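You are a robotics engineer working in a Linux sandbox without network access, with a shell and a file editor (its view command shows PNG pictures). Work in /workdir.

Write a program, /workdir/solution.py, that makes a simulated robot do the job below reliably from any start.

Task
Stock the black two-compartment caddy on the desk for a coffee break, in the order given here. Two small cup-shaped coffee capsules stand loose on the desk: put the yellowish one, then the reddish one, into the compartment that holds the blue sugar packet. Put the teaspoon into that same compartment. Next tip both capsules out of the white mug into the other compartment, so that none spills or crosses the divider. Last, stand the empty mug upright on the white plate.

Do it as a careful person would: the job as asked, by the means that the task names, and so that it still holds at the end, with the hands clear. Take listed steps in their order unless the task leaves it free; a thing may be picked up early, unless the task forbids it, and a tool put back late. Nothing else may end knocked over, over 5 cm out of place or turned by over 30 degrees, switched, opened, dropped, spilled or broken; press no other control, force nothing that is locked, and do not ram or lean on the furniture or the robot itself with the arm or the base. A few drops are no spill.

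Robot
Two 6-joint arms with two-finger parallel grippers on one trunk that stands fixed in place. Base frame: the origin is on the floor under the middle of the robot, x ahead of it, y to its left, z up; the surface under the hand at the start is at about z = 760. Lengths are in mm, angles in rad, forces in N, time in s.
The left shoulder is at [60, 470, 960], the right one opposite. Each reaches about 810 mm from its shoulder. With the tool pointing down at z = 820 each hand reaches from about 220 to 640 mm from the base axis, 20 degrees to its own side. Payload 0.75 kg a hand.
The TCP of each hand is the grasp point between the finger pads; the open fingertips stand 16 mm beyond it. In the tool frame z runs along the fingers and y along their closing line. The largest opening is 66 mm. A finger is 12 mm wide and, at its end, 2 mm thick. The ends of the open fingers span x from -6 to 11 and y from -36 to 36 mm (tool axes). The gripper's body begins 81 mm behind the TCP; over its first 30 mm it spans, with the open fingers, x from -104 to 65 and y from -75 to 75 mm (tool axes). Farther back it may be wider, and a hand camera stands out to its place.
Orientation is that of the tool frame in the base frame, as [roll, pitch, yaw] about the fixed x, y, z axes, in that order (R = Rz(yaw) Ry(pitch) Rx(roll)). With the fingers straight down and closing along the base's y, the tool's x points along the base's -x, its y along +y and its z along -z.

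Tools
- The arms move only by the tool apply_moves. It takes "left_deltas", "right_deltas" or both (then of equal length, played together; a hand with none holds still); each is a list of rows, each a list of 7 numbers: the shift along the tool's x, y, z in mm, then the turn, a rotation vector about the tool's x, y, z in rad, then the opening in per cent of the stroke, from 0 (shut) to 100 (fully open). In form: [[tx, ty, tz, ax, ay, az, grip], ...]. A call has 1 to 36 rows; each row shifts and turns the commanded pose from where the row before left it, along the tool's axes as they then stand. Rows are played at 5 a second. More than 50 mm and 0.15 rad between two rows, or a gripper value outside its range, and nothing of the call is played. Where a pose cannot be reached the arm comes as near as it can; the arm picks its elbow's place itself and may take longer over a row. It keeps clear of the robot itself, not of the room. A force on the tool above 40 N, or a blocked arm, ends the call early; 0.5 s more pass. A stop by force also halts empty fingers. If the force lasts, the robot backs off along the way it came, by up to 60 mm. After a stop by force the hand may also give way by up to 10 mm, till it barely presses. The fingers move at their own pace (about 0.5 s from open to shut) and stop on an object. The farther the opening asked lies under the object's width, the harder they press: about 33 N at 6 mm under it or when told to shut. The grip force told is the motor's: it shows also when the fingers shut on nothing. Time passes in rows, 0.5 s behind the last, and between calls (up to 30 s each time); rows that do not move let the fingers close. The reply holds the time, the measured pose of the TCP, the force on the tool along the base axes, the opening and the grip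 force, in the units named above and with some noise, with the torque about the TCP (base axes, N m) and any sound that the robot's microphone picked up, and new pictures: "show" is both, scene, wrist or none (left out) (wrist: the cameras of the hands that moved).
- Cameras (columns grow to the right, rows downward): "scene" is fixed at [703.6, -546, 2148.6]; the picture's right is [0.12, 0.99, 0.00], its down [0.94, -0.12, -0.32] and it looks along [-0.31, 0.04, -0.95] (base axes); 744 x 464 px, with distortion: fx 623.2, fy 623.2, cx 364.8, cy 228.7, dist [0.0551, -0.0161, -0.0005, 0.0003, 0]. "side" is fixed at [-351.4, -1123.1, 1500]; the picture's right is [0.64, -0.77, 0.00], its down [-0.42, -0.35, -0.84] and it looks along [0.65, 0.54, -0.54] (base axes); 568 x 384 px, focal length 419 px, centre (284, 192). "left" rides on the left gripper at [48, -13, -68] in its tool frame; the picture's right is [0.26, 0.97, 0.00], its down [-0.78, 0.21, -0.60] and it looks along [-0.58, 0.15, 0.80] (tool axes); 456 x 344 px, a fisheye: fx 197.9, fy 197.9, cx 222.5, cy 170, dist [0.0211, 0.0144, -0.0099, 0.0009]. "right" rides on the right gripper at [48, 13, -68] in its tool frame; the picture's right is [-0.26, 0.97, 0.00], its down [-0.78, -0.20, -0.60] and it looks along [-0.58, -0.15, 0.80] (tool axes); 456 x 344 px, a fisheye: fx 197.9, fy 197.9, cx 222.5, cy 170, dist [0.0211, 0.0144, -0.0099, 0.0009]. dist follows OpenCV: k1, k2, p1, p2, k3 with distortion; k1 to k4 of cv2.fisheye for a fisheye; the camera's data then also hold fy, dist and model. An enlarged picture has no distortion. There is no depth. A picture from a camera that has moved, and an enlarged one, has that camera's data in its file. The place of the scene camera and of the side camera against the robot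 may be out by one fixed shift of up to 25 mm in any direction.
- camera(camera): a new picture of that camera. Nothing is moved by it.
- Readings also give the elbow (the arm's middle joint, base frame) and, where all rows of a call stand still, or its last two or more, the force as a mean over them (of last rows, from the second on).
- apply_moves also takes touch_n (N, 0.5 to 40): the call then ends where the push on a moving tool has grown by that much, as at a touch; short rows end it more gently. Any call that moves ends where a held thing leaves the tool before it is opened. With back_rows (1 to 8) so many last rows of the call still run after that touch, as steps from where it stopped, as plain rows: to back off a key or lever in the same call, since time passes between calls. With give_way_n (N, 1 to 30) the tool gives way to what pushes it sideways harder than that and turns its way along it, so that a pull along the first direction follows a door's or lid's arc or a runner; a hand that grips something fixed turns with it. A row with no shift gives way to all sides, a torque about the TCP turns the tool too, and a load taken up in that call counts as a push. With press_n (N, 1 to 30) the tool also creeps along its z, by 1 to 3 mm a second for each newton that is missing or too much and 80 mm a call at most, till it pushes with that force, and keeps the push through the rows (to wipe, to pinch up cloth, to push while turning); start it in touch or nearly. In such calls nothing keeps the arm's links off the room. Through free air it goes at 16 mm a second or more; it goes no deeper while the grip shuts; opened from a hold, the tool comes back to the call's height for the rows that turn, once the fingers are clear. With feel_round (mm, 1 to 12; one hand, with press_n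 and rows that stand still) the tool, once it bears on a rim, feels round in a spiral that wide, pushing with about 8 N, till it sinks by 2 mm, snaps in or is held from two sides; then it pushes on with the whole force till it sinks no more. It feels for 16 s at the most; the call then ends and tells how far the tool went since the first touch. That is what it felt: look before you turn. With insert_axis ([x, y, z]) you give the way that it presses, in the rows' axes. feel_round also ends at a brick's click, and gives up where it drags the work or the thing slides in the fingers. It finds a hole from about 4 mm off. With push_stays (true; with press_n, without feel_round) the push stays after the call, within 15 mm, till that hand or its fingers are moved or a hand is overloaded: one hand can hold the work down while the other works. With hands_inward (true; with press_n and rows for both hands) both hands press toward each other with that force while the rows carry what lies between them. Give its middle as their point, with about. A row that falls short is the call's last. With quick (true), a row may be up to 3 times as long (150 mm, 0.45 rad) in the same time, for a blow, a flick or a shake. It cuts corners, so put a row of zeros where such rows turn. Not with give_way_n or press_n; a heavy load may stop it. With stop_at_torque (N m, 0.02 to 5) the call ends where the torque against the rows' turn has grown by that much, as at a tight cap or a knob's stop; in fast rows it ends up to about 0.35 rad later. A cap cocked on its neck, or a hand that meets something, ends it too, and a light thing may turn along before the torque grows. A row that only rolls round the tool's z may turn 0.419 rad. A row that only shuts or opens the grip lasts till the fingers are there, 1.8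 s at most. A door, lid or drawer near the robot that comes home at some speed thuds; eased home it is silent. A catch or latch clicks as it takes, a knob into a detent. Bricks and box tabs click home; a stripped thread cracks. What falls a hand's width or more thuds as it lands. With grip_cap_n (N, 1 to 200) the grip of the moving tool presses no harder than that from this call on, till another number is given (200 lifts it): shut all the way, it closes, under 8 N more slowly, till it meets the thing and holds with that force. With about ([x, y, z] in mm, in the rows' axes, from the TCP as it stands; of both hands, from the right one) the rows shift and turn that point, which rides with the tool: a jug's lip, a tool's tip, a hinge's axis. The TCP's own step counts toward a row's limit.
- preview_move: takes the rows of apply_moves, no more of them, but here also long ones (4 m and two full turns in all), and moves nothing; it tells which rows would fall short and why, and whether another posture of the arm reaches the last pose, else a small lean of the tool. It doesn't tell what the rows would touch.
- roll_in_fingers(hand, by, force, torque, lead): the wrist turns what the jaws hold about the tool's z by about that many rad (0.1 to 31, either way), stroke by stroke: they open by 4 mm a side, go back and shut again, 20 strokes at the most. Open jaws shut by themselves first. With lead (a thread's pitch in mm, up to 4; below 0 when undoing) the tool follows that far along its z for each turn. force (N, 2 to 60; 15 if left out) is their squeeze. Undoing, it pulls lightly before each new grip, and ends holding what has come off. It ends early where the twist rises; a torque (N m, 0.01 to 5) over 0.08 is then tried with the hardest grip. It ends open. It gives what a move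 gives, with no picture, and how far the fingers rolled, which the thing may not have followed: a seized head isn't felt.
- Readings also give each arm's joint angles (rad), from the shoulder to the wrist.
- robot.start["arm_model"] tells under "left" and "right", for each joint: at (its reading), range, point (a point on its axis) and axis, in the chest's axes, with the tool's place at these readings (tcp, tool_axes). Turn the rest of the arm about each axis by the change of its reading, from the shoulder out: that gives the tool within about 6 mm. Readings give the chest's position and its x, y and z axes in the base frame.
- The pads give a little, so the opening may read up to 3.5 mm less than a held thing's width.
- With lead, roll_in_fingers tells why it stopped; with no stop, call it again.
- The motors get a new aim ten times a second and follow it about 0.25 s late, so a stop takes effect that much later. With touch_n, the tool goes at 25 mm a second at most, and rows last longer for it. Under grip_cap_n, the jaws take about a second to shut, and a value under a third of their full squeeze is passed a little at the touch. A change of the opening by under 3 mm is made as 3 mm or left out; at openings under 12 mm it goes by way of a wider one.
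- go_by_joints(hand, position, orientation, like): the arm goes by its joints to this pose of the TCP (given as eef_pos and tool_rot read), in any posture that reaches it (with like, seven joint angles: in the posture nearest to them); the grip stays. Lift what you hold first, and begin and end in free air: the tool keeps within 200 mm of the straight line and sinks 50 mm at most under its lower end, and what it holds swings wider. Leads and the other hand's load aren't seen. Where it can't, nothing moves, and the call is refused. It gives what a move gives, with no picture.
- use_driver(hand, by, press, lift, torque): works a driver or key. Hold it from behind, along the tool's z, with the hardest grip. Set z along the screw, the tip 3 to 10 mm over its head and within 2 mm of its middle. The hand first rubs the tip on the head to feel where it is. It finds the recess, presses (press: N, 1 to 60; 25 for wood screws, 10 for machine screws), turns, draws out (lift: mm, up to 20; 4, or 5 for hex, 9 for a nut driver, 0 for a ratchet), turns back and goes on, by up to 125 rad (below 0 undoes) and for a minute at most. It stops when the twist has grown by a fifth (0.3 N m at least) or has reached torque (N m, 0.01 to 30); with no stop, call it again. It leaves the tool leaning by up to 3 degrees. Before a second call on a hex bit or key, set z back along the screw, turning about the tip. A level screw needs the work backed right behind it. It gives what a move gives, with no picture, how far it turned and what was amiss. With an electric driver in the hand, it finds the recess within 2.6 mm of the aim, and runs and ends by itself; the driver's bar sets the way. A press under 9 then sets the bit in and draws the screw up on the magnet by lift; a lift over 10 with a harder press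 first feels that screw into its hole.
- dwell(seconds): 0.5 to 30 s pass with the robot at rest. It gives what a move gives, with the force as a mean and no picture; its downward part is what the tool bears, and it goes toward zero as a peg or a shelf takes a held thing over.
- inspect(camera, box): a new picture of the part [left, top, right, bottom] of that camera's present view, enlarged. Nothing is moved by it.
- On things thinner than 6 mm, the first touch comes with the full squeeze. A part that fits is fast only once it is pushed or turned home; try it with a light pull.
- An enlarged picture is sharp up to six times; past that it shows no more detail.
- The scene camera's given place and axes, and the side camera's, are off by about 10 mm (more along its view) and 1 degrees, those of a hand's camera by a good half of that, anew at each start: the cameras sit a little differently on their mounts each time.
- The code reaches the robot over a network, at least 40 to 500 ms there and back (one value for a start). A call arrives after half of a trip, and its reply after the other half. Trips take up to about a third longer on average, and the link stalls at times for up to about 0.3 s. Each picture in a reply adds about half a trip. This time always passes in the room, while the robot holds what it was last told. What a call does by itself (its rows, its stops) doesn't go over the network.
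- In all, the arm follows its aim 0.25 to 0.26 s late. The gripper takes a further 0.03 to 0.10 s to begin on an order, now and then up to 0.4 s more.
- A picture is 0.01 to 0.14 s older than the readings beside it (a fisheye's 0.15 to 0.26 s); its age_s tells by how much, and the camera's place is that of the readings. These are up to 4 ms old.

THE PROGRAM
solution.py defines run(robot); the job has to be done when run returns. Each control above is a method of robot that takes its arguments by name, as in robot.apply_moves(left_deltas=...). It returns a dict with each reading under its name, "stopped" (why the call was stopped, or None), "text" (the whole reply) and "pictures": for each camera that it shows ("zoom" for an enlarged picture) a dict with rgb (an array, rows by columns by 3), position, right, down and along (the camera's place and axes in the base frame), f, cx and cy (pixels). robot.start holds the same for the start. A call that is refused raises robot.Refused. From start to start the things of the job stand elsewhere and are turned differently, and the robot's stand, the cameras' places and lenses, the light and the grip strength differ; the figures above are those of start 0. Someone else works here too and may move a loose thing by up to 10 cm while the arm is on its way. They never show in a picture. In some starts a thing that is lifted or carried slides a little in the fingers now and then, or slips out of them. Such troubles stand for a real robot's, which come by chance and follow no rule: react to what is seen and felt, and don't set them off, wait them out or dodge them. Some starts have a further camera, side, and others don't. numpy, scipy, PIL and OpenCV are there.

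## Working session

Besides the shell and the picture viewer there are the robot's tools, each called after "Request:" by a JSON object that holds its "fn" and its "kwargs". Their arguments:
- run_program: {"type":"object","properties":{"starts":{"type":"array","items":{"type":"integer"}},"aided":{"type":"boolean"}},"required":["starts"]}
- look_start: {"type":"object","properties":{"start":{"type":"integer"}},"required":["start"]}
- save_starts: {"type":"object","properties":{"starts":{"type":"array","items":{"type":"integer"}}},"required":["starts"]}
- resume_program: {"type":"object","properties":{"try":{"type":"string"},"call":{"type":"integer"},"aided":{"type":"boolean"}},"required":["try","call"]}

Start 0 reads:
time: 0.0
left_eef_pos: [300.2, 470.4, 1157.9]
left_tool_rot: [-3.14, -0.007, 3.14]
left_wrist_force: [0.3, 0.4, 1.2]
left_torque: [0.04, 0.06, 0.02]
left_finger_gap: 66.1
left_gripper_force: 0.0
left_joint angles: [-0.002, -0.337, 0.0, 1.587, 0.002, 1.901, -0.003]
left_elbow: [17.1, 470.0, 1263.2]
right_eef_pos: [250.9, -334.9, 1227.2]
right_tool_rot: [-3.136, -0.009, 3.14]
right_wrist_force: [0.2, 0.1, -0.2]
right_torque: [0.0, 0.01, 0.0]
right_finger_gap: 66.1
right_gripper_force: 0.0
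right_joint angles: [0.614, -0.25, 0.0, 1.251, 0.002, 2.15, 0.616]
right_elbow: [46.0, -479.9, 1264.8]
chest position: [0.1, 0.1, 960.0]
chest axes: [[1.0, -0.0003, 0.0], [0.0003, 1.0, 0.0], [0.0, 0.0, 1.0]]
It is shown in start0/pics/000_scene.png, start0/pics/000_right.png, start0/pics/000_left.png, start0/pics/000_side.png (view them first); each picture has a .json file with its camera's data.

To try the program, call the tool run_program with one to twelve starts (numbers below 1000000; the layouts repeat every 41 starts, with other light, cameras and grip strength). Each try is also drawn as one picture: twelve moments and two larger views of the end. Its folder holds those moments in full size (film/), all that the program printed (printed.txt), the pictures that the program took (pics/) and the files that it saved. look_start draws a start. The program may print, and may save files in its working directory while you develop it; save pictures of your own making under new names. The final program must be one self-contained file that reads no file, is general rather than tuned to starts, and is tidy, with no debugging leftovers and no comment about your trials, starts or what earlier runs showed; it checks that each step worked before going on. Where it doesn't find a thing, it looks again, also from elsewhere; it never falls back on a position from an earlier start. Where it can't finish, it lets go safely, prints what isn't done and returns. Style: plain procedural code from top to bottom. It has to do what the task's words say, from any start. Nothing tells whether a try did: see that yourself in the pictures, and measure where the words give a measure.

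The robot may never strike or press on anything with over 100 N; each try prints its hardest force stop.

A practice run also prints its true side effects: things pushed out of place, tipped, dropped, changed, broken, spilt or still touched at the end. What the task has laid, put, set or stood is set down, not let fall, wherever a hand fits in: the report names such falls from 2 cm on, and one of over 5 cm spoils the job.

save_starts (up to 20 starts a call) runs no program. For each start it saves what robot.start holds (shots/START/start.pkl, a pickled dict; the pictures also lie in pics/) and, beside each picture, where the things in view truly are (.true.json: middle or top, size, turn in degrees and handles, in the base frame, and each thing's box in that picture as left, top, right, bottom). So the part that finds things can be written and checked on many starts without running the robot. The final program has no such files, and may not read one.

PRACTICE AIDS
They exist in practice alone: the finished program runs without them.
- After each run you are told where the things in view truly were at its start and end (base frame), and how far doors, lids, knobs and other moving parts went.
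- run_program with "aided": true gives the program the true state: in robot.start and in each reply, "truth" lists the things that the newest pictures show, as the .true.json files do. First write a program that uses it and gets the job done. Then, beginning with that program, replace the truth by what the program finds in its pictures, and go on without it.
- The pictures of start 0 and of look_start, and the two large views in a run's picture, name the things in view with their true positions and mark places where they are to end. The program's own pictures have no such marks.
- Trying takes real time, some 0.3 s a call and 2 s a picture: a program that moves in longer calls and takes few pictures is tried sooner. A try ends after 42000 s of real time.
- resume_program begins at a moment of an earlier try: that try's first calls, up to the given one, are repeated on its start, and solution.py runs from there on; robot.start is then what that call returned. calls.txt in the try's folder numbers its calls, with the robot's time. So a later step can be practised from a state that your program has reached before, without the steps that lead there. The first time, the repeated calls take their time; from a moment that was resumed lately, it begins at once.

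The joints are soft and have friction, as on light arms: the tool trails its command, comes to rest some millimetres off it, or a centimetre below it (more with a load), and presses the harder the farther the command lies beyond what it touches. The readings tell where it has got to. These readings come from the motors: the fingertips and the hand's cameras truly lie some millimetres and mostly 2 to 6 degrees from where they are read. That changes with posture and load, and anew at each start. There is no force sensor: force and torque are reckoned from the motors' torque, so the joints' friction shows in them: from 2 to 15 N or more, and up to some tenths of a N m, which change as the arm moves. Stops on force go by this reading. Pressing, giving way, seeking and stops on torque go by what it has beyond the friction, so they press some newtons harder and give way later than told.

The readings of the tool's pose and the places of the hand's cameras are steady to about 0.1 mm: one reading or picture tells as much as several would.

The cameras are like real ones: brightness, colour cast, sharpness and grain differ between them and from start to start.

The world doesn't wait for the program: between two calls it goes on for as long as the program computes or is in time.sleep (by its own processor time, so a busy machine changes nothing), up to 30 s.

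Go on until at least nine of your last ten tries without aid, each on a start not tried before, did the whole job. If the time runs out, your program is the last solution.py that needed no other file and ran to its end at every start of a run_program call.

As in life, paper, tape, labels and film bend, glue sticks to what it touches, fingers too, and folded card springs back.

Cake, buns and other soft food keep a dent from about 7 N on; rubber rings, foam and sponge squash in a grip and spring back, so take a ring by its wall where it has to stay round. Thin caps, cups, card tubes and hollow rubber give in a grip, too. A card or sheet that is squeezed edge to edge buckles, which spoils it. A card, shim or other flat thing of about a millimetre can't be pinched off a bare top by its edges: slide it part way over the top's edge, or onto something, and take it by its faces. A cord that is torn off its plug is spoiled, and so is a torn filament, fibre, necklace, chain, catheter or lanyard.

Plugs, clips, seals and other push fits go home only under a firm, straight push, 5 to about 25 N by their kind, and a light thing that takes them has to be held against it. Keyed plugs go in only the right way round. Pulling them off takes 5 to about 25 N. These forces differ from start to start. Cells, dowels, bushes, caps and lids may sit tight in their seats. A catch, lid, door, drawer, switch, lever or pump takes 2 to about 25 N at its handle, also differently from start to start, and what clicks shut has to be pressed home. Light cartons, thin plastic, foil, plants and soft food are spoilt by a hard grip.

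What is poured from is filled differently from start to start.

```bash
cd /workdir; ls -laR . | head -50; cat start0/pics/*.json; nproc; free -g; python3 -c "import cv2, scipy, numpy, sys; print(cv2.__version__, scipy.__version__, numpy.__version__, sys.version)"; pip list 2>/dev/null
```

```text
.:
total 16
drwxr-xr-x  4 agent agent 4096 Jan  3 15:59 .
drwxr-xr-x 22 root  root  4096 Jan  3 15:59 ..
drwxr-xr-x  2 agent agent 4096 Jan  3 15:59 pics
drwxr-xr-x  3 agent agent 4096 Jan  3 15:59 start0

./pics:
total 8
drwxr-xr-x 2 agent agent 4096 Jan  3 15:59 .
drwxr-xr-x 4 agent agent 4096 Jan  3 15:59 ..

./start0:
total 12
drwxr-xr-x 3 agent agent 4096 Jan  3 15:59 .
drwxr-xr-x 4 agent agent 4096 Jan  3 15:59 ..
drwxr-xr-x 2 agent agent 4096 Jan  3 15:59 pics

./start0/pics:
total 1316
drwxr-xr-x 2 agent agent   4096 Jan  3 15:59 .
drwxr-xr-x 3 agent agent   4096 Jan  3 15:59 ..
-rw-r--r-- 1 agent agent    269 Jan  1  1970 000_left.json
-rw-r--r-- 1 agent agent 212223 Jan  1  1970 000_left.png
-rw-r--r-- 1 agent agent    275 Jan  1  1970 000_right.json
-rw-r--r-- 1 agent agent 237088 Jan  1  1970 000_right.png
-rw-r--r-- 1 agent agent    275 Jan  1  1970 000_scene.json
-rw-r--r-- 1 agent agent 506100 Jan  1  1970 000_scene.png
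-rw-r--r-- 1 agent agent    199 Jan  1  1970 000_side.json
-rw-r--r-- 1 agent agent 363292 Jan  1  1970 000_side.png
{"position": [253.3, 457.6, 1225.3], "right": [-0.2548, 0.967, -0.0], "down": [0.7805, 0.2057, 0.5904], "along": [0.5709, 0.1504, -0.8071], "f": 197.9, "cx": 222.5, "cy": 170.0, "fy": 197.9, "dist": [0.0211, 0.0144, -0.0099, 0.0009], "model": "fisheye", "age_s": 0.253}{"position": [203.8, -322.5, 1295.2], "right": [0.2567, 0.9665, -0.0083], "down": [0.7807, -0.2022, 0.5912], "along": [0.5697, -0.1583, -0.8065], "f": 197.9, "cx": 222.5, "cy": 170.0, "fy": 197.9, "dist": [0.0211, 0.0144, -0.0099, 0.0009], "model": "fisheye", "age_s": 0.243}{"position": [703.6, -546.0, 2148.6], "right": [0.1221, 0.9925, 0.0], "down": [0.9413, -0.1158, -0.3171], "along": [-0.3147, 0.0387, -0.9484], "f": 623.2, "cx": 364.8, "cy": 228.7, "fy": 623.2, "dist": [0.0551, -0.0161, -0.0005, 0.0003, 0], "model": "radial", "age_s": 0.117}{"position": [-351.4, -1123.1, 1500.0], "right": [0.6388, -0.7694, 0.0], "down": [-0.4176, -0.3467, -0.8399], "along": [0.6462, 0.5365, -0.5428], "f": 418.9, "cx": 284.0, "cy": 192.0, "age_s": 0.093}2
               total        used        free      shared  buff/cache   available
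Mem:               3           0           3           0           0           3
Swap:              0           0           0
4.12.0 1.16.1 2.3.5 3.13.15 (main, Aug  5 2026, 12:25:43) [GCC 15.3.0]
```

View /workdir/start0/pics/000_scene.png

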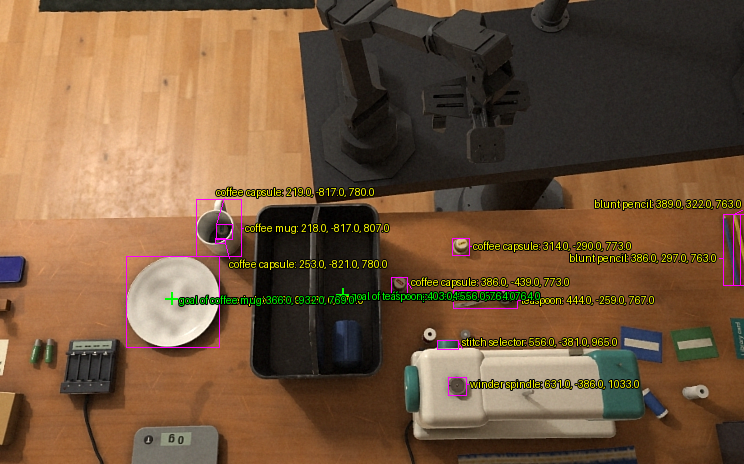

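View /workdir/start0/pics/000_right.png

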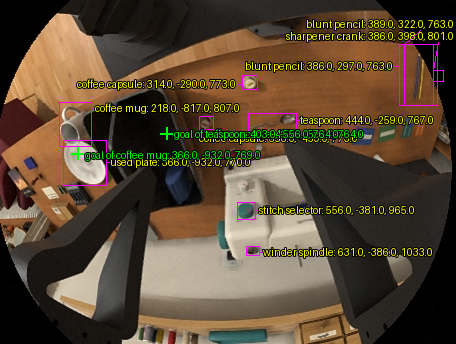

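View /workdir/start0/pics/000_left.png

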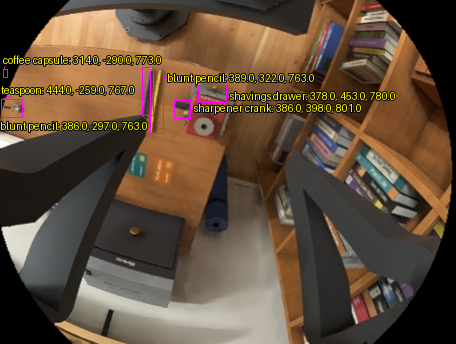

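View /workdir/start0/pics/000_side.png

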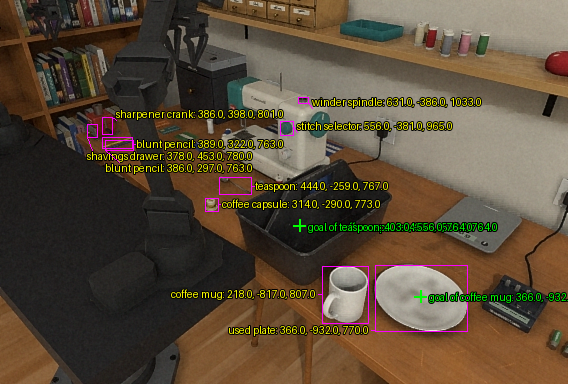

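Request:
{"fn": "save_starts", "kwargs": {"starts": [0,1,2,3,4,5,6,7,8,9,10,11,12,13,14,15,16,17,18,19]}}

```text
shots/0: start.pkl, pics/000_scene.true.json, pics/000_right.true.json, pics/000_left.true.json, pics/000_side.true.json
shots/1: start.pkl, pics/000_scene.true.json, pics/000_right.true.json, pics/000_left.true.json, pics/000_side.true.json
shots/2: start.pkl, pics/000_scene.true.json, pics/000_right.true.json, pics/000_left.true.json, pics/000_side.true.json
shots/3: start.pkl, pics/000_scene.true.json, pics/000_right.true.json, pics/000_left.true.json, pics/000_side.true.json
shots/4: start.pkl, pics/000_scene.true.json, pics/000_right.true.json, pics/000_left.true.json, pics/000_side.true.json
shots/5: start.pkl, pics/000_scene.true.json, pics/000_right.true.json, pics/000_left.true.json, pics/000_side.true.json
shots/6: start.pkl, pics/000_scene.true.json, pics/000_right.true.json, pics/000_left.true.json, pics/000_side.true.json
shots/7: start.pkl, pics/000_scene.true.json, pics/000_right.true.json, pics/000_left.true.json, pics/000_side.true.json
shots/8: start.pkl, pics/000_scene.true.json, pics/000_right.true.json, pics/000_left.true.json, pics/000_side.true.json
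shots/9: start.pkl, pics/000_scene.true.json, pics/000_right.true.json, pics/000_left.true.json, pics/000_side.true.json
shots/10: start.pkl, pics/000_scene.true.json, pics/000_right.true.json, pics/000_left.true.json, pics/000_side.true.json
shots/11: start.pkl, pics/000_scene.true.json, pics/000_right.true.json, pics/000_left.true.json, pics/000_side.true.json
shots/12: start.pkl, pics/000_scene.true.json, pics/000_right.true.json, pics/000_left.true.json, pics/000_side.true.json
shots/13: start.pkl, pics/000_scene.true.json, pics/000_right.true.json, pics/000_left.true.json, pics/000_side.true.json
shots/14: start.pkl, pics/000_scene.true.json, pics/000_right.true.json, pics/000_left.true.json, pics/000_side.true.json
shots/15: start.pkl, pics/000_scene.true.json, pics/000_right.true.json, pics/000_left.true.json, pics/000_side.true.json
shots/16: start.pkl, pics/000_scene.true.json, pics/000_right.true.json, pics/000_left.true.json, pics/000_side.true.json
shots/17: start.pkl, pics/000_scene.true.json, pics/000_right.true.json, pics/000_left.true.json, pics/000_side.true.json
shots/18: start.pkl, pics/000_scene.true.json, pics/000_right.true.json, pics/000_left.true.json, pics/000_side.true.json
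shots/19: start.pkl, pics/000_scene.true.json, pics/000_right.true.json, pics/000_left.true.json, pics/000_side.true.json
```

```bash
cd /workdir; ls shots/0 shots/0/pics; cat shots/0/pics/000_scene.true.json; echo; cat shots/0/pics/000_right.true.json; python3 -c "
import pickle
d=pickle.load(open('shots/0/start.pkl','rb'))
for k,v in d.items():
    if k!='pictures': print(k, v)
for k,v in d['pictures'].items(): print(k, {a:(b if a!='rgb' else b.shape) for a,b in v.items()})
"
```

```text
shots/0:
pics
start.pkl

shots/0/pics:
000_left.json
000_left.png
000_left.true.json
000_right.json
000_right.png
000_right.true.json
000_scene.json
000_scene.png
000_scene.true.json
000_side.json
000_side.png
000_side.true.json
{"time_s": 0.0, "things": [{"name": "coffee capsule", "centre": [314.0, -290.0, 773.0], "size": [34.0, 32.0, 27.0], "yaw": 103.0, "tilt": 0, "foot_top_z": [760.0, 787.0], "box": [452, 238, 469, 255]}, {"name": "caddy", "top": [403.0, -556.0, 764.0], "size": [316.0, 99.0], "yaw": 174.0}, {"name": "coffee capsule", "centre": [386.0, -439.0, 773.0], "size": [34.0, 32.0, 27.0], "yaw": 45.0, "tilt": 0, "foot_top_z": [760.0, 787.0], "box": [391, 277, 407, 293]}, {"name": "teaspoon", "centre": [444.0, -259.0, 767.0], "size": [140.0, 29.0, 14.0], "yaw": 93.0, "tilt": 0, "foot_top_z": [760.0, 774.0], "handles": [[445.0, -278.0, 767.0]], "box": [453, 290, 517, 308]}, {"name": "coffee mug", "centre": [218.0, -817.0, 807.0], "size": [116.0, 78.0, 95.0], "yaw": 174.0, "tilt": 0, "foot_top_z": [760.0, 855.0], "handles": [[165.0, -812.0, 815.0]], "box": [196, 199, 241, 256]}, {"name": "caddy", "top": [391.0, -672.0, 764.0], "size": [316.0, 99.0], "yaw": 174.0}, {"name": "coffee capsule", "centre": [253.0, -821.0, 780.0], "size": [34.0, 32.0, 27.0], "yaw": 174.0, "tilt": 0,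 "foot_top_z": [767.0, 794.0], "box": [215, 238, 225, 243]}, {"name": "coffee capsule", "centre": [219.0, -817.0, 780.0], "size": [34.0, 32.0, 27.0], "yaw": 174.0, "tilt": 0, "foot_top_z": [767.0, 794.0], "box": [216, 224, 232, 239]}, {"name": "used plate", "centre": [366.0, -932.0, 770.0], "size": [200.0, 197.0, 20.0], "yaw": 174.0, "tilt": 0, "foot_top_z": [760.0, 780.0], "box": [126, 256, 219, 347]}, {"name": "sharpener crank", "centre": [386.0, 398.0, 801.0], "handles": [[386.0, 391.0, 790.0]], "moves": "turns", "axis": [0.1, 1.0, 0.0], "pivot": [388.0, 416.0, 835.0], "now": 0.0, "shut_open": [0.0, 360.0]}, {"name": "shavings drawer", "centre": [378.0, 453.0, 780.0], "handles": [[334.0, 458.0, 779.0]], "moves": "slides", "axis": [-1.0, 0.1, 0.0], "now": 0.0, "shut_open": [0.0, 60.0]}, {"name": "stitch selector", "centre": [556.0, -381.0, 965.0], "handles": [[554.0, -381.0, 965.0]], "moves": "turns", "axis": [1.0, -0.1, 0.0], "pivot": [565.0, -382.0, 965.0], "now": 0.0, "shut_open": [0.0, 70.0], "box": [437, 340, 458, 349]}, {"name": "winder spindle", "centre": [631.0, -386.0, 1033.0], "moves": "turns", "axis": [0.0, 0.0, 1.0], "pivot": [631.0, -386.0, 1030.0], "now": 0.0, "shut_open": [0.0, 360.0], "box": [448, 377, 466, 395]}, {"name": "blunt pencil", "centre": [389.0, 322.0, 763.0], "size": [164.0, 7.0, 7.0], "yaw": 175.0, "tilt": 0, "foot_top_z": [760.0, 767.0], "box": [733, 214, 752, 285]}, {"name": "blunt pencil", "centre": [386.0, 297.0, 763.0], "size": [164.0, 7.0, 7.0], "yaw": 174.0, "tilt": 0, "foot_top_z": [760.0, 767.0], "box": [723, 214, 740, 285]}]}
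{"time_s": 0.0, "things": [{"name": "coffee capsule", "centre": [314.0, -290.0, 773.0], "size": [34.0, 32.0, 27.0], "yaw": 103.0, "tilt": 0, "foot_top_z": [760.0, 787.0], "box": [242, 75, 257, 89]}, {"name": "caddy", "top": [403.0, -556.0, 764.0], "size": [316.0, 99.0], "yaw": 174.0}, {"name": "coffee capsule", "centre": [386.0, -439.0, 773.0], "size": [34.0, 32.0, 27.0], "yaw": 45.0, "tilt": 0, "foot_top_z": [760.0, 787.0], "box": [199, 116, 213, 129]}, {"name": "teaspoon", "centre": [444.0, -259.0, 767.0], "size": [140.0, 29.0, 14.0], "yaw": 93.0, "tilt": 0, "foot_top_z": [760.0, 774.0], "handles": [[445.0, -278.0, 767.0]], "box": [248, 113, 296, 132]}, {"name": "coffee mug", "centre": [218.0, -817.0, 807.0], "size": [116.0, 78.0, 95.0], "yaw": 174.0, "tilt": 0, "foot_top_z": [760.0, 855.0], "handles": [[165.0, -812.0, 815.0]], "box": [59, 102, 91, 146]}, {"name": "caddy", "top": [391.0, -672.0, 764.0], "size": [316.0, 99.0], "yaw": 174.0}, {"name": "coffee capsule", "centre": [253.0, -821.0, 780.0], "size": [34.0, 32.0, 27.0], "yaw": 174.0, "tilt": 0, "foot_top_z": [767.0, 794.0]}, {"name": "coffee capsule", "centre": [219.0, -817.0, 780.0], "size": [34.0, 32.0, 27.0], "yaw": 174.0, "tilt": 0, "foot_top_z": [767.0, 794.0]}, {"name": "used plate", "centre": [366.0, -932.0, 770.0], "size": [200.0, 197.0, 20.0], "yaw": 174.0, "tilt": 0, "foot_top_z": [760.0, 780.0], "box": [63, 140, 106, 185]}, {"name": "sharpener crank", "centre": [386.0, 398.0, 801.0], "handles": [[386.0, 391.0, 790.0]], "moves": "turns", "axis": [0.1, 1.0, 0.0], "pivot": [388.0, 416.0, 835.0], "now": 0.0, "shut_open": [0.0, 360.0], "box": [433, 70, 443, 81]}, {"name": "shavings drawer", "centre": [378.0, 453.0, 780.0], "handles": [[334.0, 458.0, 779.0]], "moves": "slides", "axis": [-1.0, 0.1, 0.0], "now":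 0.0, "shut_open": [0.0, 60.0]}, {"name": "stitch selector", "centre": [556.0, -381.0, 965.0], "handles": [[554.0, -381.0, 965.0]], "moves": "turns", "axis": [1.0, -0.1, 0.0], "pivot": [565.0, -382.0, 965.0], "now": 0.0, "shut_open": [0.0, 70.0], "box": [237, 202, 255, 219]}, {"name": "winder spindle", "centre": [631.0, -386.0, 1033.0], "moves": "turns", "axis": [0.0, 0.0, 1.0], "pivot": [631.0, -386.0, 1030.0], "now": 0.0, "shut_open": [0.0, 360.0], "box": [246, 246, 259, 255]}, {"name": "blunt pencil", "centre": [389.0, 322.0, 763.0], "size": [164.0, 7.0, 7.0], "yaw": 175.0, "tilt": 0, "foot_top_z": [760.0, 767.0], "box": [404, 44, 437, 105]}, {"name": "blunt pencil", "centre": [386.0, 297.0, 763.0], "size": [164.0, 7.0, 7.0], "yaw": 174.0, "tilt": 0, "foot_top_z": [760.0, 767.0], "box": [399, 44, 433, 105]}]}stopped None
text time: 0.0
left_eef_pos: [300.2, 470.4, 1157.9]
left_tool_rot: [-3.14, -0.007, 3.14]
left_wrist_force: [0.3, 0.4, 1.2]
left_torque: [0.04, 0.06, 0.02]
left_finger_gap: 66.1
left_gripper_force: 0.0
left_joint angles: [-0.002, -0.337, 0.0, 1.587, 0.002, 1.901, -0.003]
left_elbow: [17.1, 470.0, 1263.2]
right_eef_pos: [250.9, -334.9, 1227.2]
right_tool_rot: [-3.136, -0.009, 3.14]
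right_wrist_force: [0.2, 0.1, -0.2]
right_torque: [0.0, 0.01, 0.0]
right_finger_gap: 66.1
right_gripper_force: 0.0
right_joint angles: [0.614, -0.25, 0.0, 1.251, 0.002, 2.15, 0.616]
right_elbow: [46.0, -479.9, 1264.8]
chest position: [0.1, 0.1, 960.0]
chest axes: [[1.0, -0.0003, 0.0], [0.0003, 1.0, 0.0], [0.0, 0.0, 1.0]]
time 0.0
left_eef_pos [300.2, 470.4, 1157.9]
left_tool_rot [-3.14, -0.007, 3.14]
left_wrist_force [0.3, 0.4, 1.2]
left_torque [0.04, 0.06, 0.02]
left_finger_gap 66.1
left_gripper_force 0.0
left_joint angles [-0.002, -0.337, 0.0, 1.587, 0.002, 1.901, -0.003]
left_elbow [17.1, 470.0, 1263.2]
right_eef_pos [250.9, -334.9, 1227.2]
right_tool_rot [-3.136, -0.009, 3.14]
right_wrist_force [0.2, 0.1, -0.2]
right_torque [0.0, 0.01, 0.0]
right_finger_gap 66.1
right_gripper_force 0.0
right_joint angles [0.614, -0.25, 0.0, 1.251, 0.002, 2.15, 0.616]
right_elbow [46.0, -479.9, 1264.8]
chest position [0.1, 0.1, 960.0]
chest axes [[1.0, -0.0003, 0.0], [0.0003, 1.0, 0.0], [0.0, 0.0, 1.0]]
arm_model {'left': {'at': [-0.00209, -0.33702, 0.0, 1.5865, 0.0014, 1.90031, -0.00367], 'range': [[-3.05433, 3.05433], [-1.81514, 1.22173], [0.0, 0.0], [0.03491, 3.10669], [-3.05433, 3.05433], [-1.8326, 2.19911], [-3.05433, 3.05433]], 'point': [[60.0, 470.0, -48.1], [60.0, 470.0, 0.0], [60.0, 470.0, 0.0], [17.0, 469.9, 302.8], [206.8, 470.3, 366.0], [301.7, 470.5, 397.5], [300.8, 470.4, 292.8]], 'axis': [[0.0, 0.0, -1.0], [-0.0022, 1.0, 0.0], [0.0, 0.0, 0.0], [-0.0022, 1.0, 0.0], [-0.9488, -0.002, -0.3158], [-0.0017, 1.0, -0.0013], [0.0082, 0.0013, 1.0]], 'slides': [False, False, False, False, False, False, False], 'tcp': [300.1, 470.3, 197.8], 'tool_axes': [[-1.0, 0.0012, 0.0074], [0.0012, 1.0, -0.0013], [-0.0074, -0.0013, -1.0]]}, 'right': {'at': [0.61505, -0.25028, 0.0, 1.2521, 0.00087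, 2.15025, 0.6154], 'range': [[-3.05433, 3.05433], [-1.81514, 1.22173], [0.0, 0.0], [0.03491, 3.10669], [-3.05433, 3.05433], [-1.8326, 2.19911], [-3.05433, 3.05433]], 'point': [[60.0, -470.0, -48.0], [60.0, -470.0, 0.0], [60.0, -470.0, 0.0], [46.4, -479.6, 305.4], [184.0, -382.4, 413.2], [252.9, -333.8, 467.1], [251.9, -334.3, 362.3]], 'axis': [[0.0, 0.0, 1.0], [-0.577, 0.8168, 0.0], [0.0, 0.0, 0.0], [-0.577, 0.8168, 0.0], [0.6881, 0.486, 0.5388], [-0.5774, 0.8165, 0.0008], [-0.0089, -0.0053, -0.9999]], 'slides': [False, False, False, False, False, False, False], 'tcp': [251.2, -334.8, 267.3], 'tool_axes': [[-1.0, 0.0007, 0.0081], [0.0007, 1.0, -0.0054], [-0.0081, -0.0053, -1.0]]}}
scene {'position': array([ 703.6, -546. , 2148.6]), 'right': array([0.1221, 0.9925, 0.    ]), 'down': array([ 0.9413, -0.1158, -0.3171]), 'along': array([-0.3147,  0.0387, -0.9484]), 'f': 623.2, 'cx': 364.8, 'cy': 228.7, 'fy': 623.2, 'dist': array([ 0.0551, -0.0161, -0.0005,  0.0003,  0.    ]), 'model': 'radial', 'age_s': 0.117, 'rgb': (464, 744, 3)}
right {'position': array([ 203.8, -322.5, 1295.2]), 'right': array([ 0.2567,  0.9665, -0.0083]), 'down': array([ 0.7807, -0.2022,  0.5912]), 'along': array([ 0.5697, -0.1583, -0.8065]), 'f': 197.9, 'cx': 222.5, 'cy': 170.0, 'fy': 197.9, 'dist': array([ 0.0211,  0.0144, -0.0099,  0.0009]), 'model': 'fisheye', 'age_s': 0.243, 'rgb': (344, 456, 3)}
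left {'position': array([ 253.3,  457.6, 1225.3]), 'right': array([-0.2548,  0.967 , -0.    ]), 'down': array([0.7805, 0.2057, 0.5904]), 'along': array([ 0.5709,  0.1504, -0.8071]), 'f': 197.9, 'cx': 222.5, 'cy': 170.0, 'fy': 197.9, 'dist': array([ 0.0211,  0.0144, -0.0099,  0.0009]), 'model': 'fisheye', 'age_s': 0.253, 'rgb': (344, 456, 3)}
side {'position': array([ -351.4, -1123.1,  1500. ]), 'right': array([ 0.6388, -0.7694,  0.    ]), 'down': array([-0.4176, -0.3467, -0.8399]), 'along': array([ 0.6462,  0.5365, -0.5428]), 'f': 418.9, 'cx': 284.0, 'cy': 192.0, 'age_s': 0.093, 'rgb': (384, 568, 3)}
```

Request:
{"fn": "save_starts", "kwargs": {"starts": [20,21,22,23,24,25,26,27,28,29,30,31,32,33,34,35,36,37,38,39]}}

```text
shots/20: start.pkl, pics/000_scene.true.json, pics/000_right.true.json, pics/000_left.true.json, pics/000_side.true.json
shots/21: start.pkl, pics/000_scene.true.json, pics/000_right.true.json, pics/000_left.true.json, pics/000_side.true.json
shots/22: start.pkl, pics/000_scene.true.json, pics/000_right.true.json, pics/000_left.true.json, pics/000_side.true.json
shots/23: start.pkl, pics/000_scene.true.json, pics/000_right.true.json, pics/000_left.true.json, pics/000_side.true.json
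shots/24: start.pkl, pics/000_scene.true.json, pics/000_right.true.json, pics/000_left.true.json, pics/000_side.true.json
shots/25: start.pkl, pics/000_scene.true.json, pics/000_right.true.json, pics/000_left.true.json, pics/000_side.true.json
shots/26: start.pkl, pics/000_scene.true.json, pics/000_right.true.json, pics/000_left.true.json, pics/000_side.true.json
shots/27: start.pkl, pics/000_scene.true.json, pics/000_right.true.json, pics/000_left.true.json, pics/000_side.true.json
shots/28: start.pkl, pics/000_scene.true.json, pics/000_right.true.json, pics/000_left.true.json, pics/000_side.true.json
shots/29: start.pkl, pics/000_scene.true.json, pics/000_right.true.json, pics/000_left.true.json, pics/000_side.true.json
shots/30: start.pkl, pics/000_scene.true.json, pics/000_right.true.json, pics/000_left.true.json, pics/000_side.true.json
shots/31: start.pkl, pics/000_scene.true.json, pics/000_right.true.json, pics/000_left.true.json, pics/000_side.true.json
shots/32: start.pkl, pics/000_scene.true.json, pics/000_right.true.json, pics/000_left.true.json, pics/000_side.true.json
shots/33: start.pkl, pics/000_scene.true.json, pics/000_right.true.json, pics/000_left.true.json, pics/000_side.true.json
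shots/34: start.pkl, pics/000_scene.true.json, pics/000_right.true.json, pics/000_left.true.json, pics/000_side.true.json
shots/35: start.pkl, pics/000_scene.true.json, pics/000_right.true.json, pics/000_left.true.json, pics/000_side.true.json
shots/36: start.pkl, pics/000_scene.true.json, pics/000_right.true.json, pics/000_left.true.json, pics/000_side.true.json
shots/37: start.pkl, pics/000_scene.true.json, pics/000_right.true.json, pics/000_left.true.json, pics/000_side.true.json
shots/38: start.pkl, pics/000_scene.true.json, pics/000_right.true.json, pics/000_left.true.json, pics/000_side.true.json
shots/39: start.pkl, pics/000_scene.true.json, pics/000_right.true.json, pics/000_left.true.json, pics/000_side.true.json
```

Request:
{"fn": "save_starts", "kwargs": {"starts": [40,41,42,43,44,45,46,47,48,49,50,51,52,53,54,55,56,57,58,59]}}

```text
shots/40: start.pkl, pics/000_scene.true.json, pics/000_right.true.json, pics/000_left.true.json, pics/000_side.true.json
shots/41: start.pkl, pics/000_scene.true.json, pics/000_right.true.json, pics/000_left.true.json, pics/000_side.true.json
shots/42: start.pkl, pics/000_scene.true.json, pics/000_right.true.json, pics/000_left.true.json, pics/000_side.true.json
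shots/43: start.pkl, pics/000_scene.true.json, pics/000_right.true.json, pics/000_left.true.json, pics/000_side.true.json
shots/44: start.pkl, pics/000_scene.true.json, pics/000_right.true.json, pics/000_left.true.json, pics/000_side.true.json
shots/45: start.pkl, pics/000_scene.true.json, pics/000_right.true.json, pics/000_left.true.json, pics/000_side.true.json
shots/46: start.pkl, pics/000_scene.true.json, pics/000_right.true.json, pics/000_left.true.json, pics/000_side.true.json
shots/47: start.pkl, pics/000_scene.true.json, pics/000_right.true.json, pics/000_left.true.json, pics/000_side.true.json
shots/48: start.pkl, pics/000_scene.true.json, pics/000_right.true.json, pics/000_left.true.json, pics/000_side.true.json
shots/49: start.pkl, pics/000_scene.true.json, pics/000_right.true.json, pics/000_left.true.json, pics/000_side.true.json
shots/50: start.pkl, pics/000_scene.true.json, pics/000_right.true.json, pics/000_left.true.json, pics/000_side.true.json
shots/51: start.pkl, pics/000_scene.true.json, pics/000_right.true.json, pics/000_left.true.json, pics/000_side.true.json
shots/52: start.pkl, pics/000_scene.true.json, pics/000_right.true.json, pics/000_left.true.json, pics/000_side.true.json
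shots/53: start.pkl, pics/000_scene.true.json, pics/000_right.true.json, pics/000_left.true.json, pics/000_side.true.json
shots/54: start.pkl, pics/000_scene.true.json, pics/000_right.true.json, pics/000_left.true.json, pics/000_side.true.json
shots/55: start.pkl, pics/000_scene.true.json, pics/000_right.true.json, pics/000_left.true.json, pics/000_side.true.json
shots/56: start.pkl, pics/000_scene.true.json, pics/000_right.true.json, pics/000_left.true.json, pics/000_side.true.json
shots/57: start.pkl, pics/000_scene.true.json, pics/000_right.true.json, pics/000_left.true.json, pics/000_side.true.json
shots/58: start.pkl, pics/000_scene.true.json, pics/000_right.true.json, pics/000_left.true.json, pics/000_side.true.json
shots/59: start.pkl, pics/000_scene.true.json, pics/000_right.true.json, pics/000_left.true.json, pics/000_side.true.json
```

```bash
cd /workdir; mkdir -p dev; cat > dev/summ.py <<'E'
import json,pickle,glob,os,sys
import numpy as np
for s in range(0,60):
    if not os.path.exists(f'shots/{s}/start.pkl'): continue
    d=pickle.load(open(f'shots/{s}/start.pkl','rb'))
    th={}
    al=[]
    for f in glob.glob(f'shots/{s}/pics/*.true.json'):
        for t in json.load(open(f))['things']:
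            k=(t['name'],tuple(t.get('centre',t.get('top'))))
            th[k]=t
    o=[]
    for n,sh in [('caddy','cad'),('coffee capsule','cap'),('teaspoon','sp'),('coffee mug','mug'),('used plate','pl'),('stitch selector','st')]:
        for k,t in th.items():
            if k[0]==n and not (n=='coffee capsule' and k[1][2]>777): o.append(f"{sh}({k[1][0]:.0f},{k[1][1]:.0f}" + (f";{t['yaw']:.0f})" if 'yaw' in t and sh in('cad','sp','mug') else ')'))
    print(s,' '.join(o), 'side' in d['pictures'])
E
python3 dev/summ.py
```

```text
0 cad(403,-556;174) cad(391,-672;174) cap(314,-290) cap(386,-439) sp(444,-259;93) mug(218,-817;174) pl(366,-932) st(556,-381) True
1 cad(553,-650;130) cad(463,-726;130) cap(605,-449) cap(638,-564) sp(677,-369;160) mug(238,-710;130) pl(264,-895) True
2 cad(430,-468;177) cad(423,-584;177) cap(297,-270) cap(450,-176) sp(391,-193;86) mug(255,-736;177) pl(407,-845) st(576,-288) True
3 cad(430,38;-178) cad(434,-79;-178) cap(335,206) cap(416,210) sp(356,260;-177) mug(282,-246;-178) pl(327,-408) st(558,231) True
4 cad(564,-701;132) cad(477,-780;132) cap(644,-616) cap(731,-597) sp(671,-370;41) mug(251,-770;132) pl(177,-961) True
5 cad(438,-454;-180) cad(439,-571;-180) cap(363,-173) cap(331,-297) sp(454,-133;114) mug(282,-734;-180) pl(441,-832) st(572,-264) True
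6 cad(422,-452;176) cad(414,-569;176) cap(329,-337) cap(455,-315) sp(437,-122;135) mug(245,-719;176) pl(396,-830) st(569,-273) True
7 cad(447,-500;174) cad(435,-616;174) cap(325,-301) cap(424,-333) sp(418,-190;-136) mug(262,-761;174) pl(409,-877) st(601,-326) True
8 cad(418,-769;132) cad(331,-848;132) cap(597,-608) cap(517,-610) sp(439,-508;29) mug(105,-839;132) pl(166,-1033) True
9 cad(406,-77;-179) cad(408,-194;-179) cap(298,114) cap(407,222) sp(289,220;-71) mug(253,-358;-179) pl(412,-455) True
10 cad(408,-25;177) cad(403,-142;177) cap(271,128) cap(279,192) sp(358,254;71) mug(238,-296;177) pl(391,-403) st(552,157) True
11 cad(579,-659;140) cad(505,-749;140) cap(655,-397) cap(645,-551) sp(742,-437;19) mug(280,-772;140) pl(366,-943) True
12 cad(459,-770;129) cad(368,-845;129) cap(494,-552) cap(548,-670) sp(686,-581;-88) mug(143,-825;129) pl(51,-965) True
13 cad(422,-447;176) cad(414,-564;176) cap(410,-261) cap(264,-285) sp(304,-211;12) mug(246,-715;176) pl(397,-825) st(568,-268) True
14 cad(520,-728;128) cad(428,-800;128) cap(507,-503) cap(611,-616) sp(753,-409;-84) mug(203,-775;128) pl(96,-941) True
15 cad(398,-495;177) cad(392,-611;177) cap(295,-233) cap(426,-340) sp(386,-145;-11) mug(226,-764;177) pl(416,-803) st(543,-313) True
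16 cad(516,-729;140) cad(440,-818;140) cap(561,-549) cap(721,-515) sp(628,-394;109) mug(215,-839;140) pl(271,-1018) True
17 cad(548,-661;141) cad(475,-753;141) cap(557,-495) cap(650,-497) sp(742,-357;57) mug(250,-780;141) pl(351,-957) True
18 cad(517,-672;128) cad(425,-745;128) cap(540,-479) cap(727,-504) sp(685,-441;-154) mug(201,-722;128) pl(220,-908) True
19 cad(482,-718;132) cad(396,-796;132) cap(618,-496) cap(630,-632) sp(534,-441;46) mug(170,-788;132) pl(202,-972) True
20 cad(485,-401;-176) cad(493,-518;-176) cap(505,-286) cap(444,-296) sp(447,-31;-124) mug(347,-690;-176) pl(544,-738) st(606,-204) True
21 cad(416,-540;175) cad(406,-657;175) cap(300,-325) cap(460,-357) sp(420,-230;22) mug(234,-804;175) pl(401,-881) st(568,-365) True
22 cad(459,-537;-177) cap(366,-431) cap(399,-356) sp(327,-185;145) mug(318,-825;-177) pl(504,-844) st(583,-341) True
23 cad(415,23;-179) cad(417,-94;-179) cap(316,193) cap(435,152) sp(298,323;-168) mug(263,-259;-179) pl(451,-341) st(546,215) True
24 cad(448,-484;175) cad(438,-601;175) cap(330,-306) cap(387,-313) sp(409,-178;-56) mug(266,-748;175) pl(447,-805) st(599,-308) True
25 cad(473,-696;131) cad(384,-772;131) cap(489,-483) cap(535,-602) sp(658,-481;110) mug(159,-758;131) pl(49,-951) True
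26 cad(408,43;179) cad(406,-74;179) cap(313,228) cap(360,153) sp(440,373;79) mug(245,-232;179) pl(330,-442) st(548,229) True
27 cad(453,33;-174) cad(466,-83;-174) cap(299,166) cap(466,238) sp(364,322;-147) mug(327,-261;-174) pl(495,-343) st(567,235) True
28 cad(420,-463;174) cad(409,-580;174) cap(274,-324) cap(469,-316) sp(350,-121;177) mug(236,-725;174) pl(423,-819) st(573,-289) True
29 cad(425,-451;176) cad(417,-568;176) cap(284,-330) cap(441,-277) sp(331,-144;5) mug(249,-718;176) pl(308,-884) st(573,-272) True
30 cad(426,-65;-178) cad(431,-182;-178) cap(340,51) cap(428,125) sp(381,275;170) mug(280,-350;-178) pl(442,-443) True
31 cad(466,-797;142) cap(487,-541) cap(582,-568) sp(646,-461;-77) mug(169,-918;142) pl(112,-1117) True
32 cad(527,-718;140) cad(453,-808;140) cap(476,-513) cap(650,-614) sp(662,-483;-106) mug(228,-832;140) pl(333,-1005) True
33 cad(433,-461;176) cad(424,-578;176) cap(433,-356) cap(413,-266) sp(376,-198;-178) mug(255,-727;176) pl(430,-817) st(582,-283) True
34 cad(452,9;-175) cad(463,-108;-175) cap(303,125) cap(464,276) sp(355,299;-122) mug(320,-283;-175) pl(487,-368) st(570,209) True
35 cad(541,-703;129) cad(450,-777;129) cap(584,-491) cap(621,-640) sp(677,-444;104) mug(225,-757;129) pl(248,-943) True
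36 cad(440,-472;177) cap(448,-264) cap(425,-352) sp(277,-282;-77) mug(266,-741;177) pl(418,-850) st(586,-292) True
37 cad(540,-698;141) cad(466,-788;141) cap(550,-483) cap(687,-577) sp(707,-378;16) mug(241,-813;141) pl(300,-990) True
38 cad(448,12;-175) cad(457,-105;-175) cap(299,199) cap(400,176) sp(306,282;167) mug(312,-278;-175) pl(511,-318) st(568,210) True
39 cad(495,-698;134) cad(412,-780;134) cap(579,-481) cap(510,-536) sp(660,-391;7) mug(186,-779;134) pl(255,-974) True
40 cad(418,-84;-179) cad(419,-201;-179) cap(242,90) cap(370,83) sp(295,179;-14) mug(263,-365;-179) pl(448,-435) True
41 cad(403,-555;174) cad(392,-672;174) cap(315,-290) cap(386,-439) sp(444,-259;93) mug(219,-817;174) pl(366,-932) st(556,-381) True
42 cad(552,-651;130) cad(463,-726;130) cap(605,-450) cap(637,-564) sp(677,-369;160) mug(238,-710;130) pl(263,-895) True
43 cad(430,-468;177) cap(297,-270) cap(450,-176) sp(391,-193;86) mug(255,-736;177) pl(407,-845) st(576,-288) True
44 cad(430,38;-178) cad(434,-79;-178) cap(335,206) cap(416,210) sp(356,260;-177) mug(282,-246;-178) pl(327,-408) st(558,231) True
45 cad(564,-701;132) cad(477,-780;132) cap(644,-616) cap(731,-597) sp(671,-370;41) mug(251,-770;132) pl(177,-961) True
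46 cad(438,-454;-180) cad(439,-571;-180) cap(363,-173) cap(331,-297) sp(454,-133;114) mug(283,-734;-180) pl(441,-832) st(572,-264) True
47 cad(422,-452;176) cad(414,-569;176) cap(329,-337) cap(455,-315) sp(437,-122;135) mug(245,-719;176) pl(396,-830) st(569,-273) True
48 cad(447,-500;174) cad(435,-616;174) cap(325,-301) cap(424,-333) sp(418,-190;-136) mug(262,-761;174) pl(409,-877) st(601,-326) True
49 cad(417,-769;132) cad(331,-848;132) cap(597,-608) cap(517,-610) sp(439,-508;29) mug(105,-839;132) pl(166,-1034) True
50 cad(406,-77;-179) cad(408,-194;-179) cap(298,114) cap(407,222) sp(289,220;-71) mug(253,-358;-179) pl(412,-455) True
51 cad(408,-25;177) cad(403,-142;177) cap(271,128) cap(279,192) sp(358,254;71) mug(238,-296;177) pl(391,-403) st(552,157) True
52 cad(579,-659;140) cad(505,-749;140) cap(655,-397) cap(645,-551) sp(742,-437;19) mug(280,-772;140) pl(366,-942) True
53 cad(459,-770;129) cad(369,-844;129) cap(494,-552) cap(548,-670) sp(686,-581;-88) mug(144,-825;129) pl(52,-965) True
54 cad(422,-447;176) cad(414,-564;176) cap(410,-260) cap(264,-285) sp(304,-211;12) mug(246,-715;176) pl(398,-825) st(569,-268) True
55 cad(520,-728;128) cad(428,-800;128) cap(507,-503) cap(611,-616) sp(753,-409;-84) mug(203,-775;128) pl(96,-941) True
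56 cad(398,-494;177) cad(392,-611;177) cap(295,-233) cap(426,-340) sp(386,-145;-11) mug(226,-764;177) pl(416,-803) st(543,-313) True
57 cad(516,-729;140) cad(440,-818;140) cap(561,-549) cap(721,-515) sp(628,-394;109) mug(215,-839;140) pl(271,-1018) True
58 cad(548,-661;141) cad(475,-753;141) cap(557,-495) cap(650,-497) sp(742,-357;57) mug(251,-780;141) pl(351,-957) True
59 cad(517,-672;128) cad(425,-745;128) cap(540,-479) cap(727,-504) sp(685,-441;-154) mug(201,-722;128) pl(220,-908) True
```

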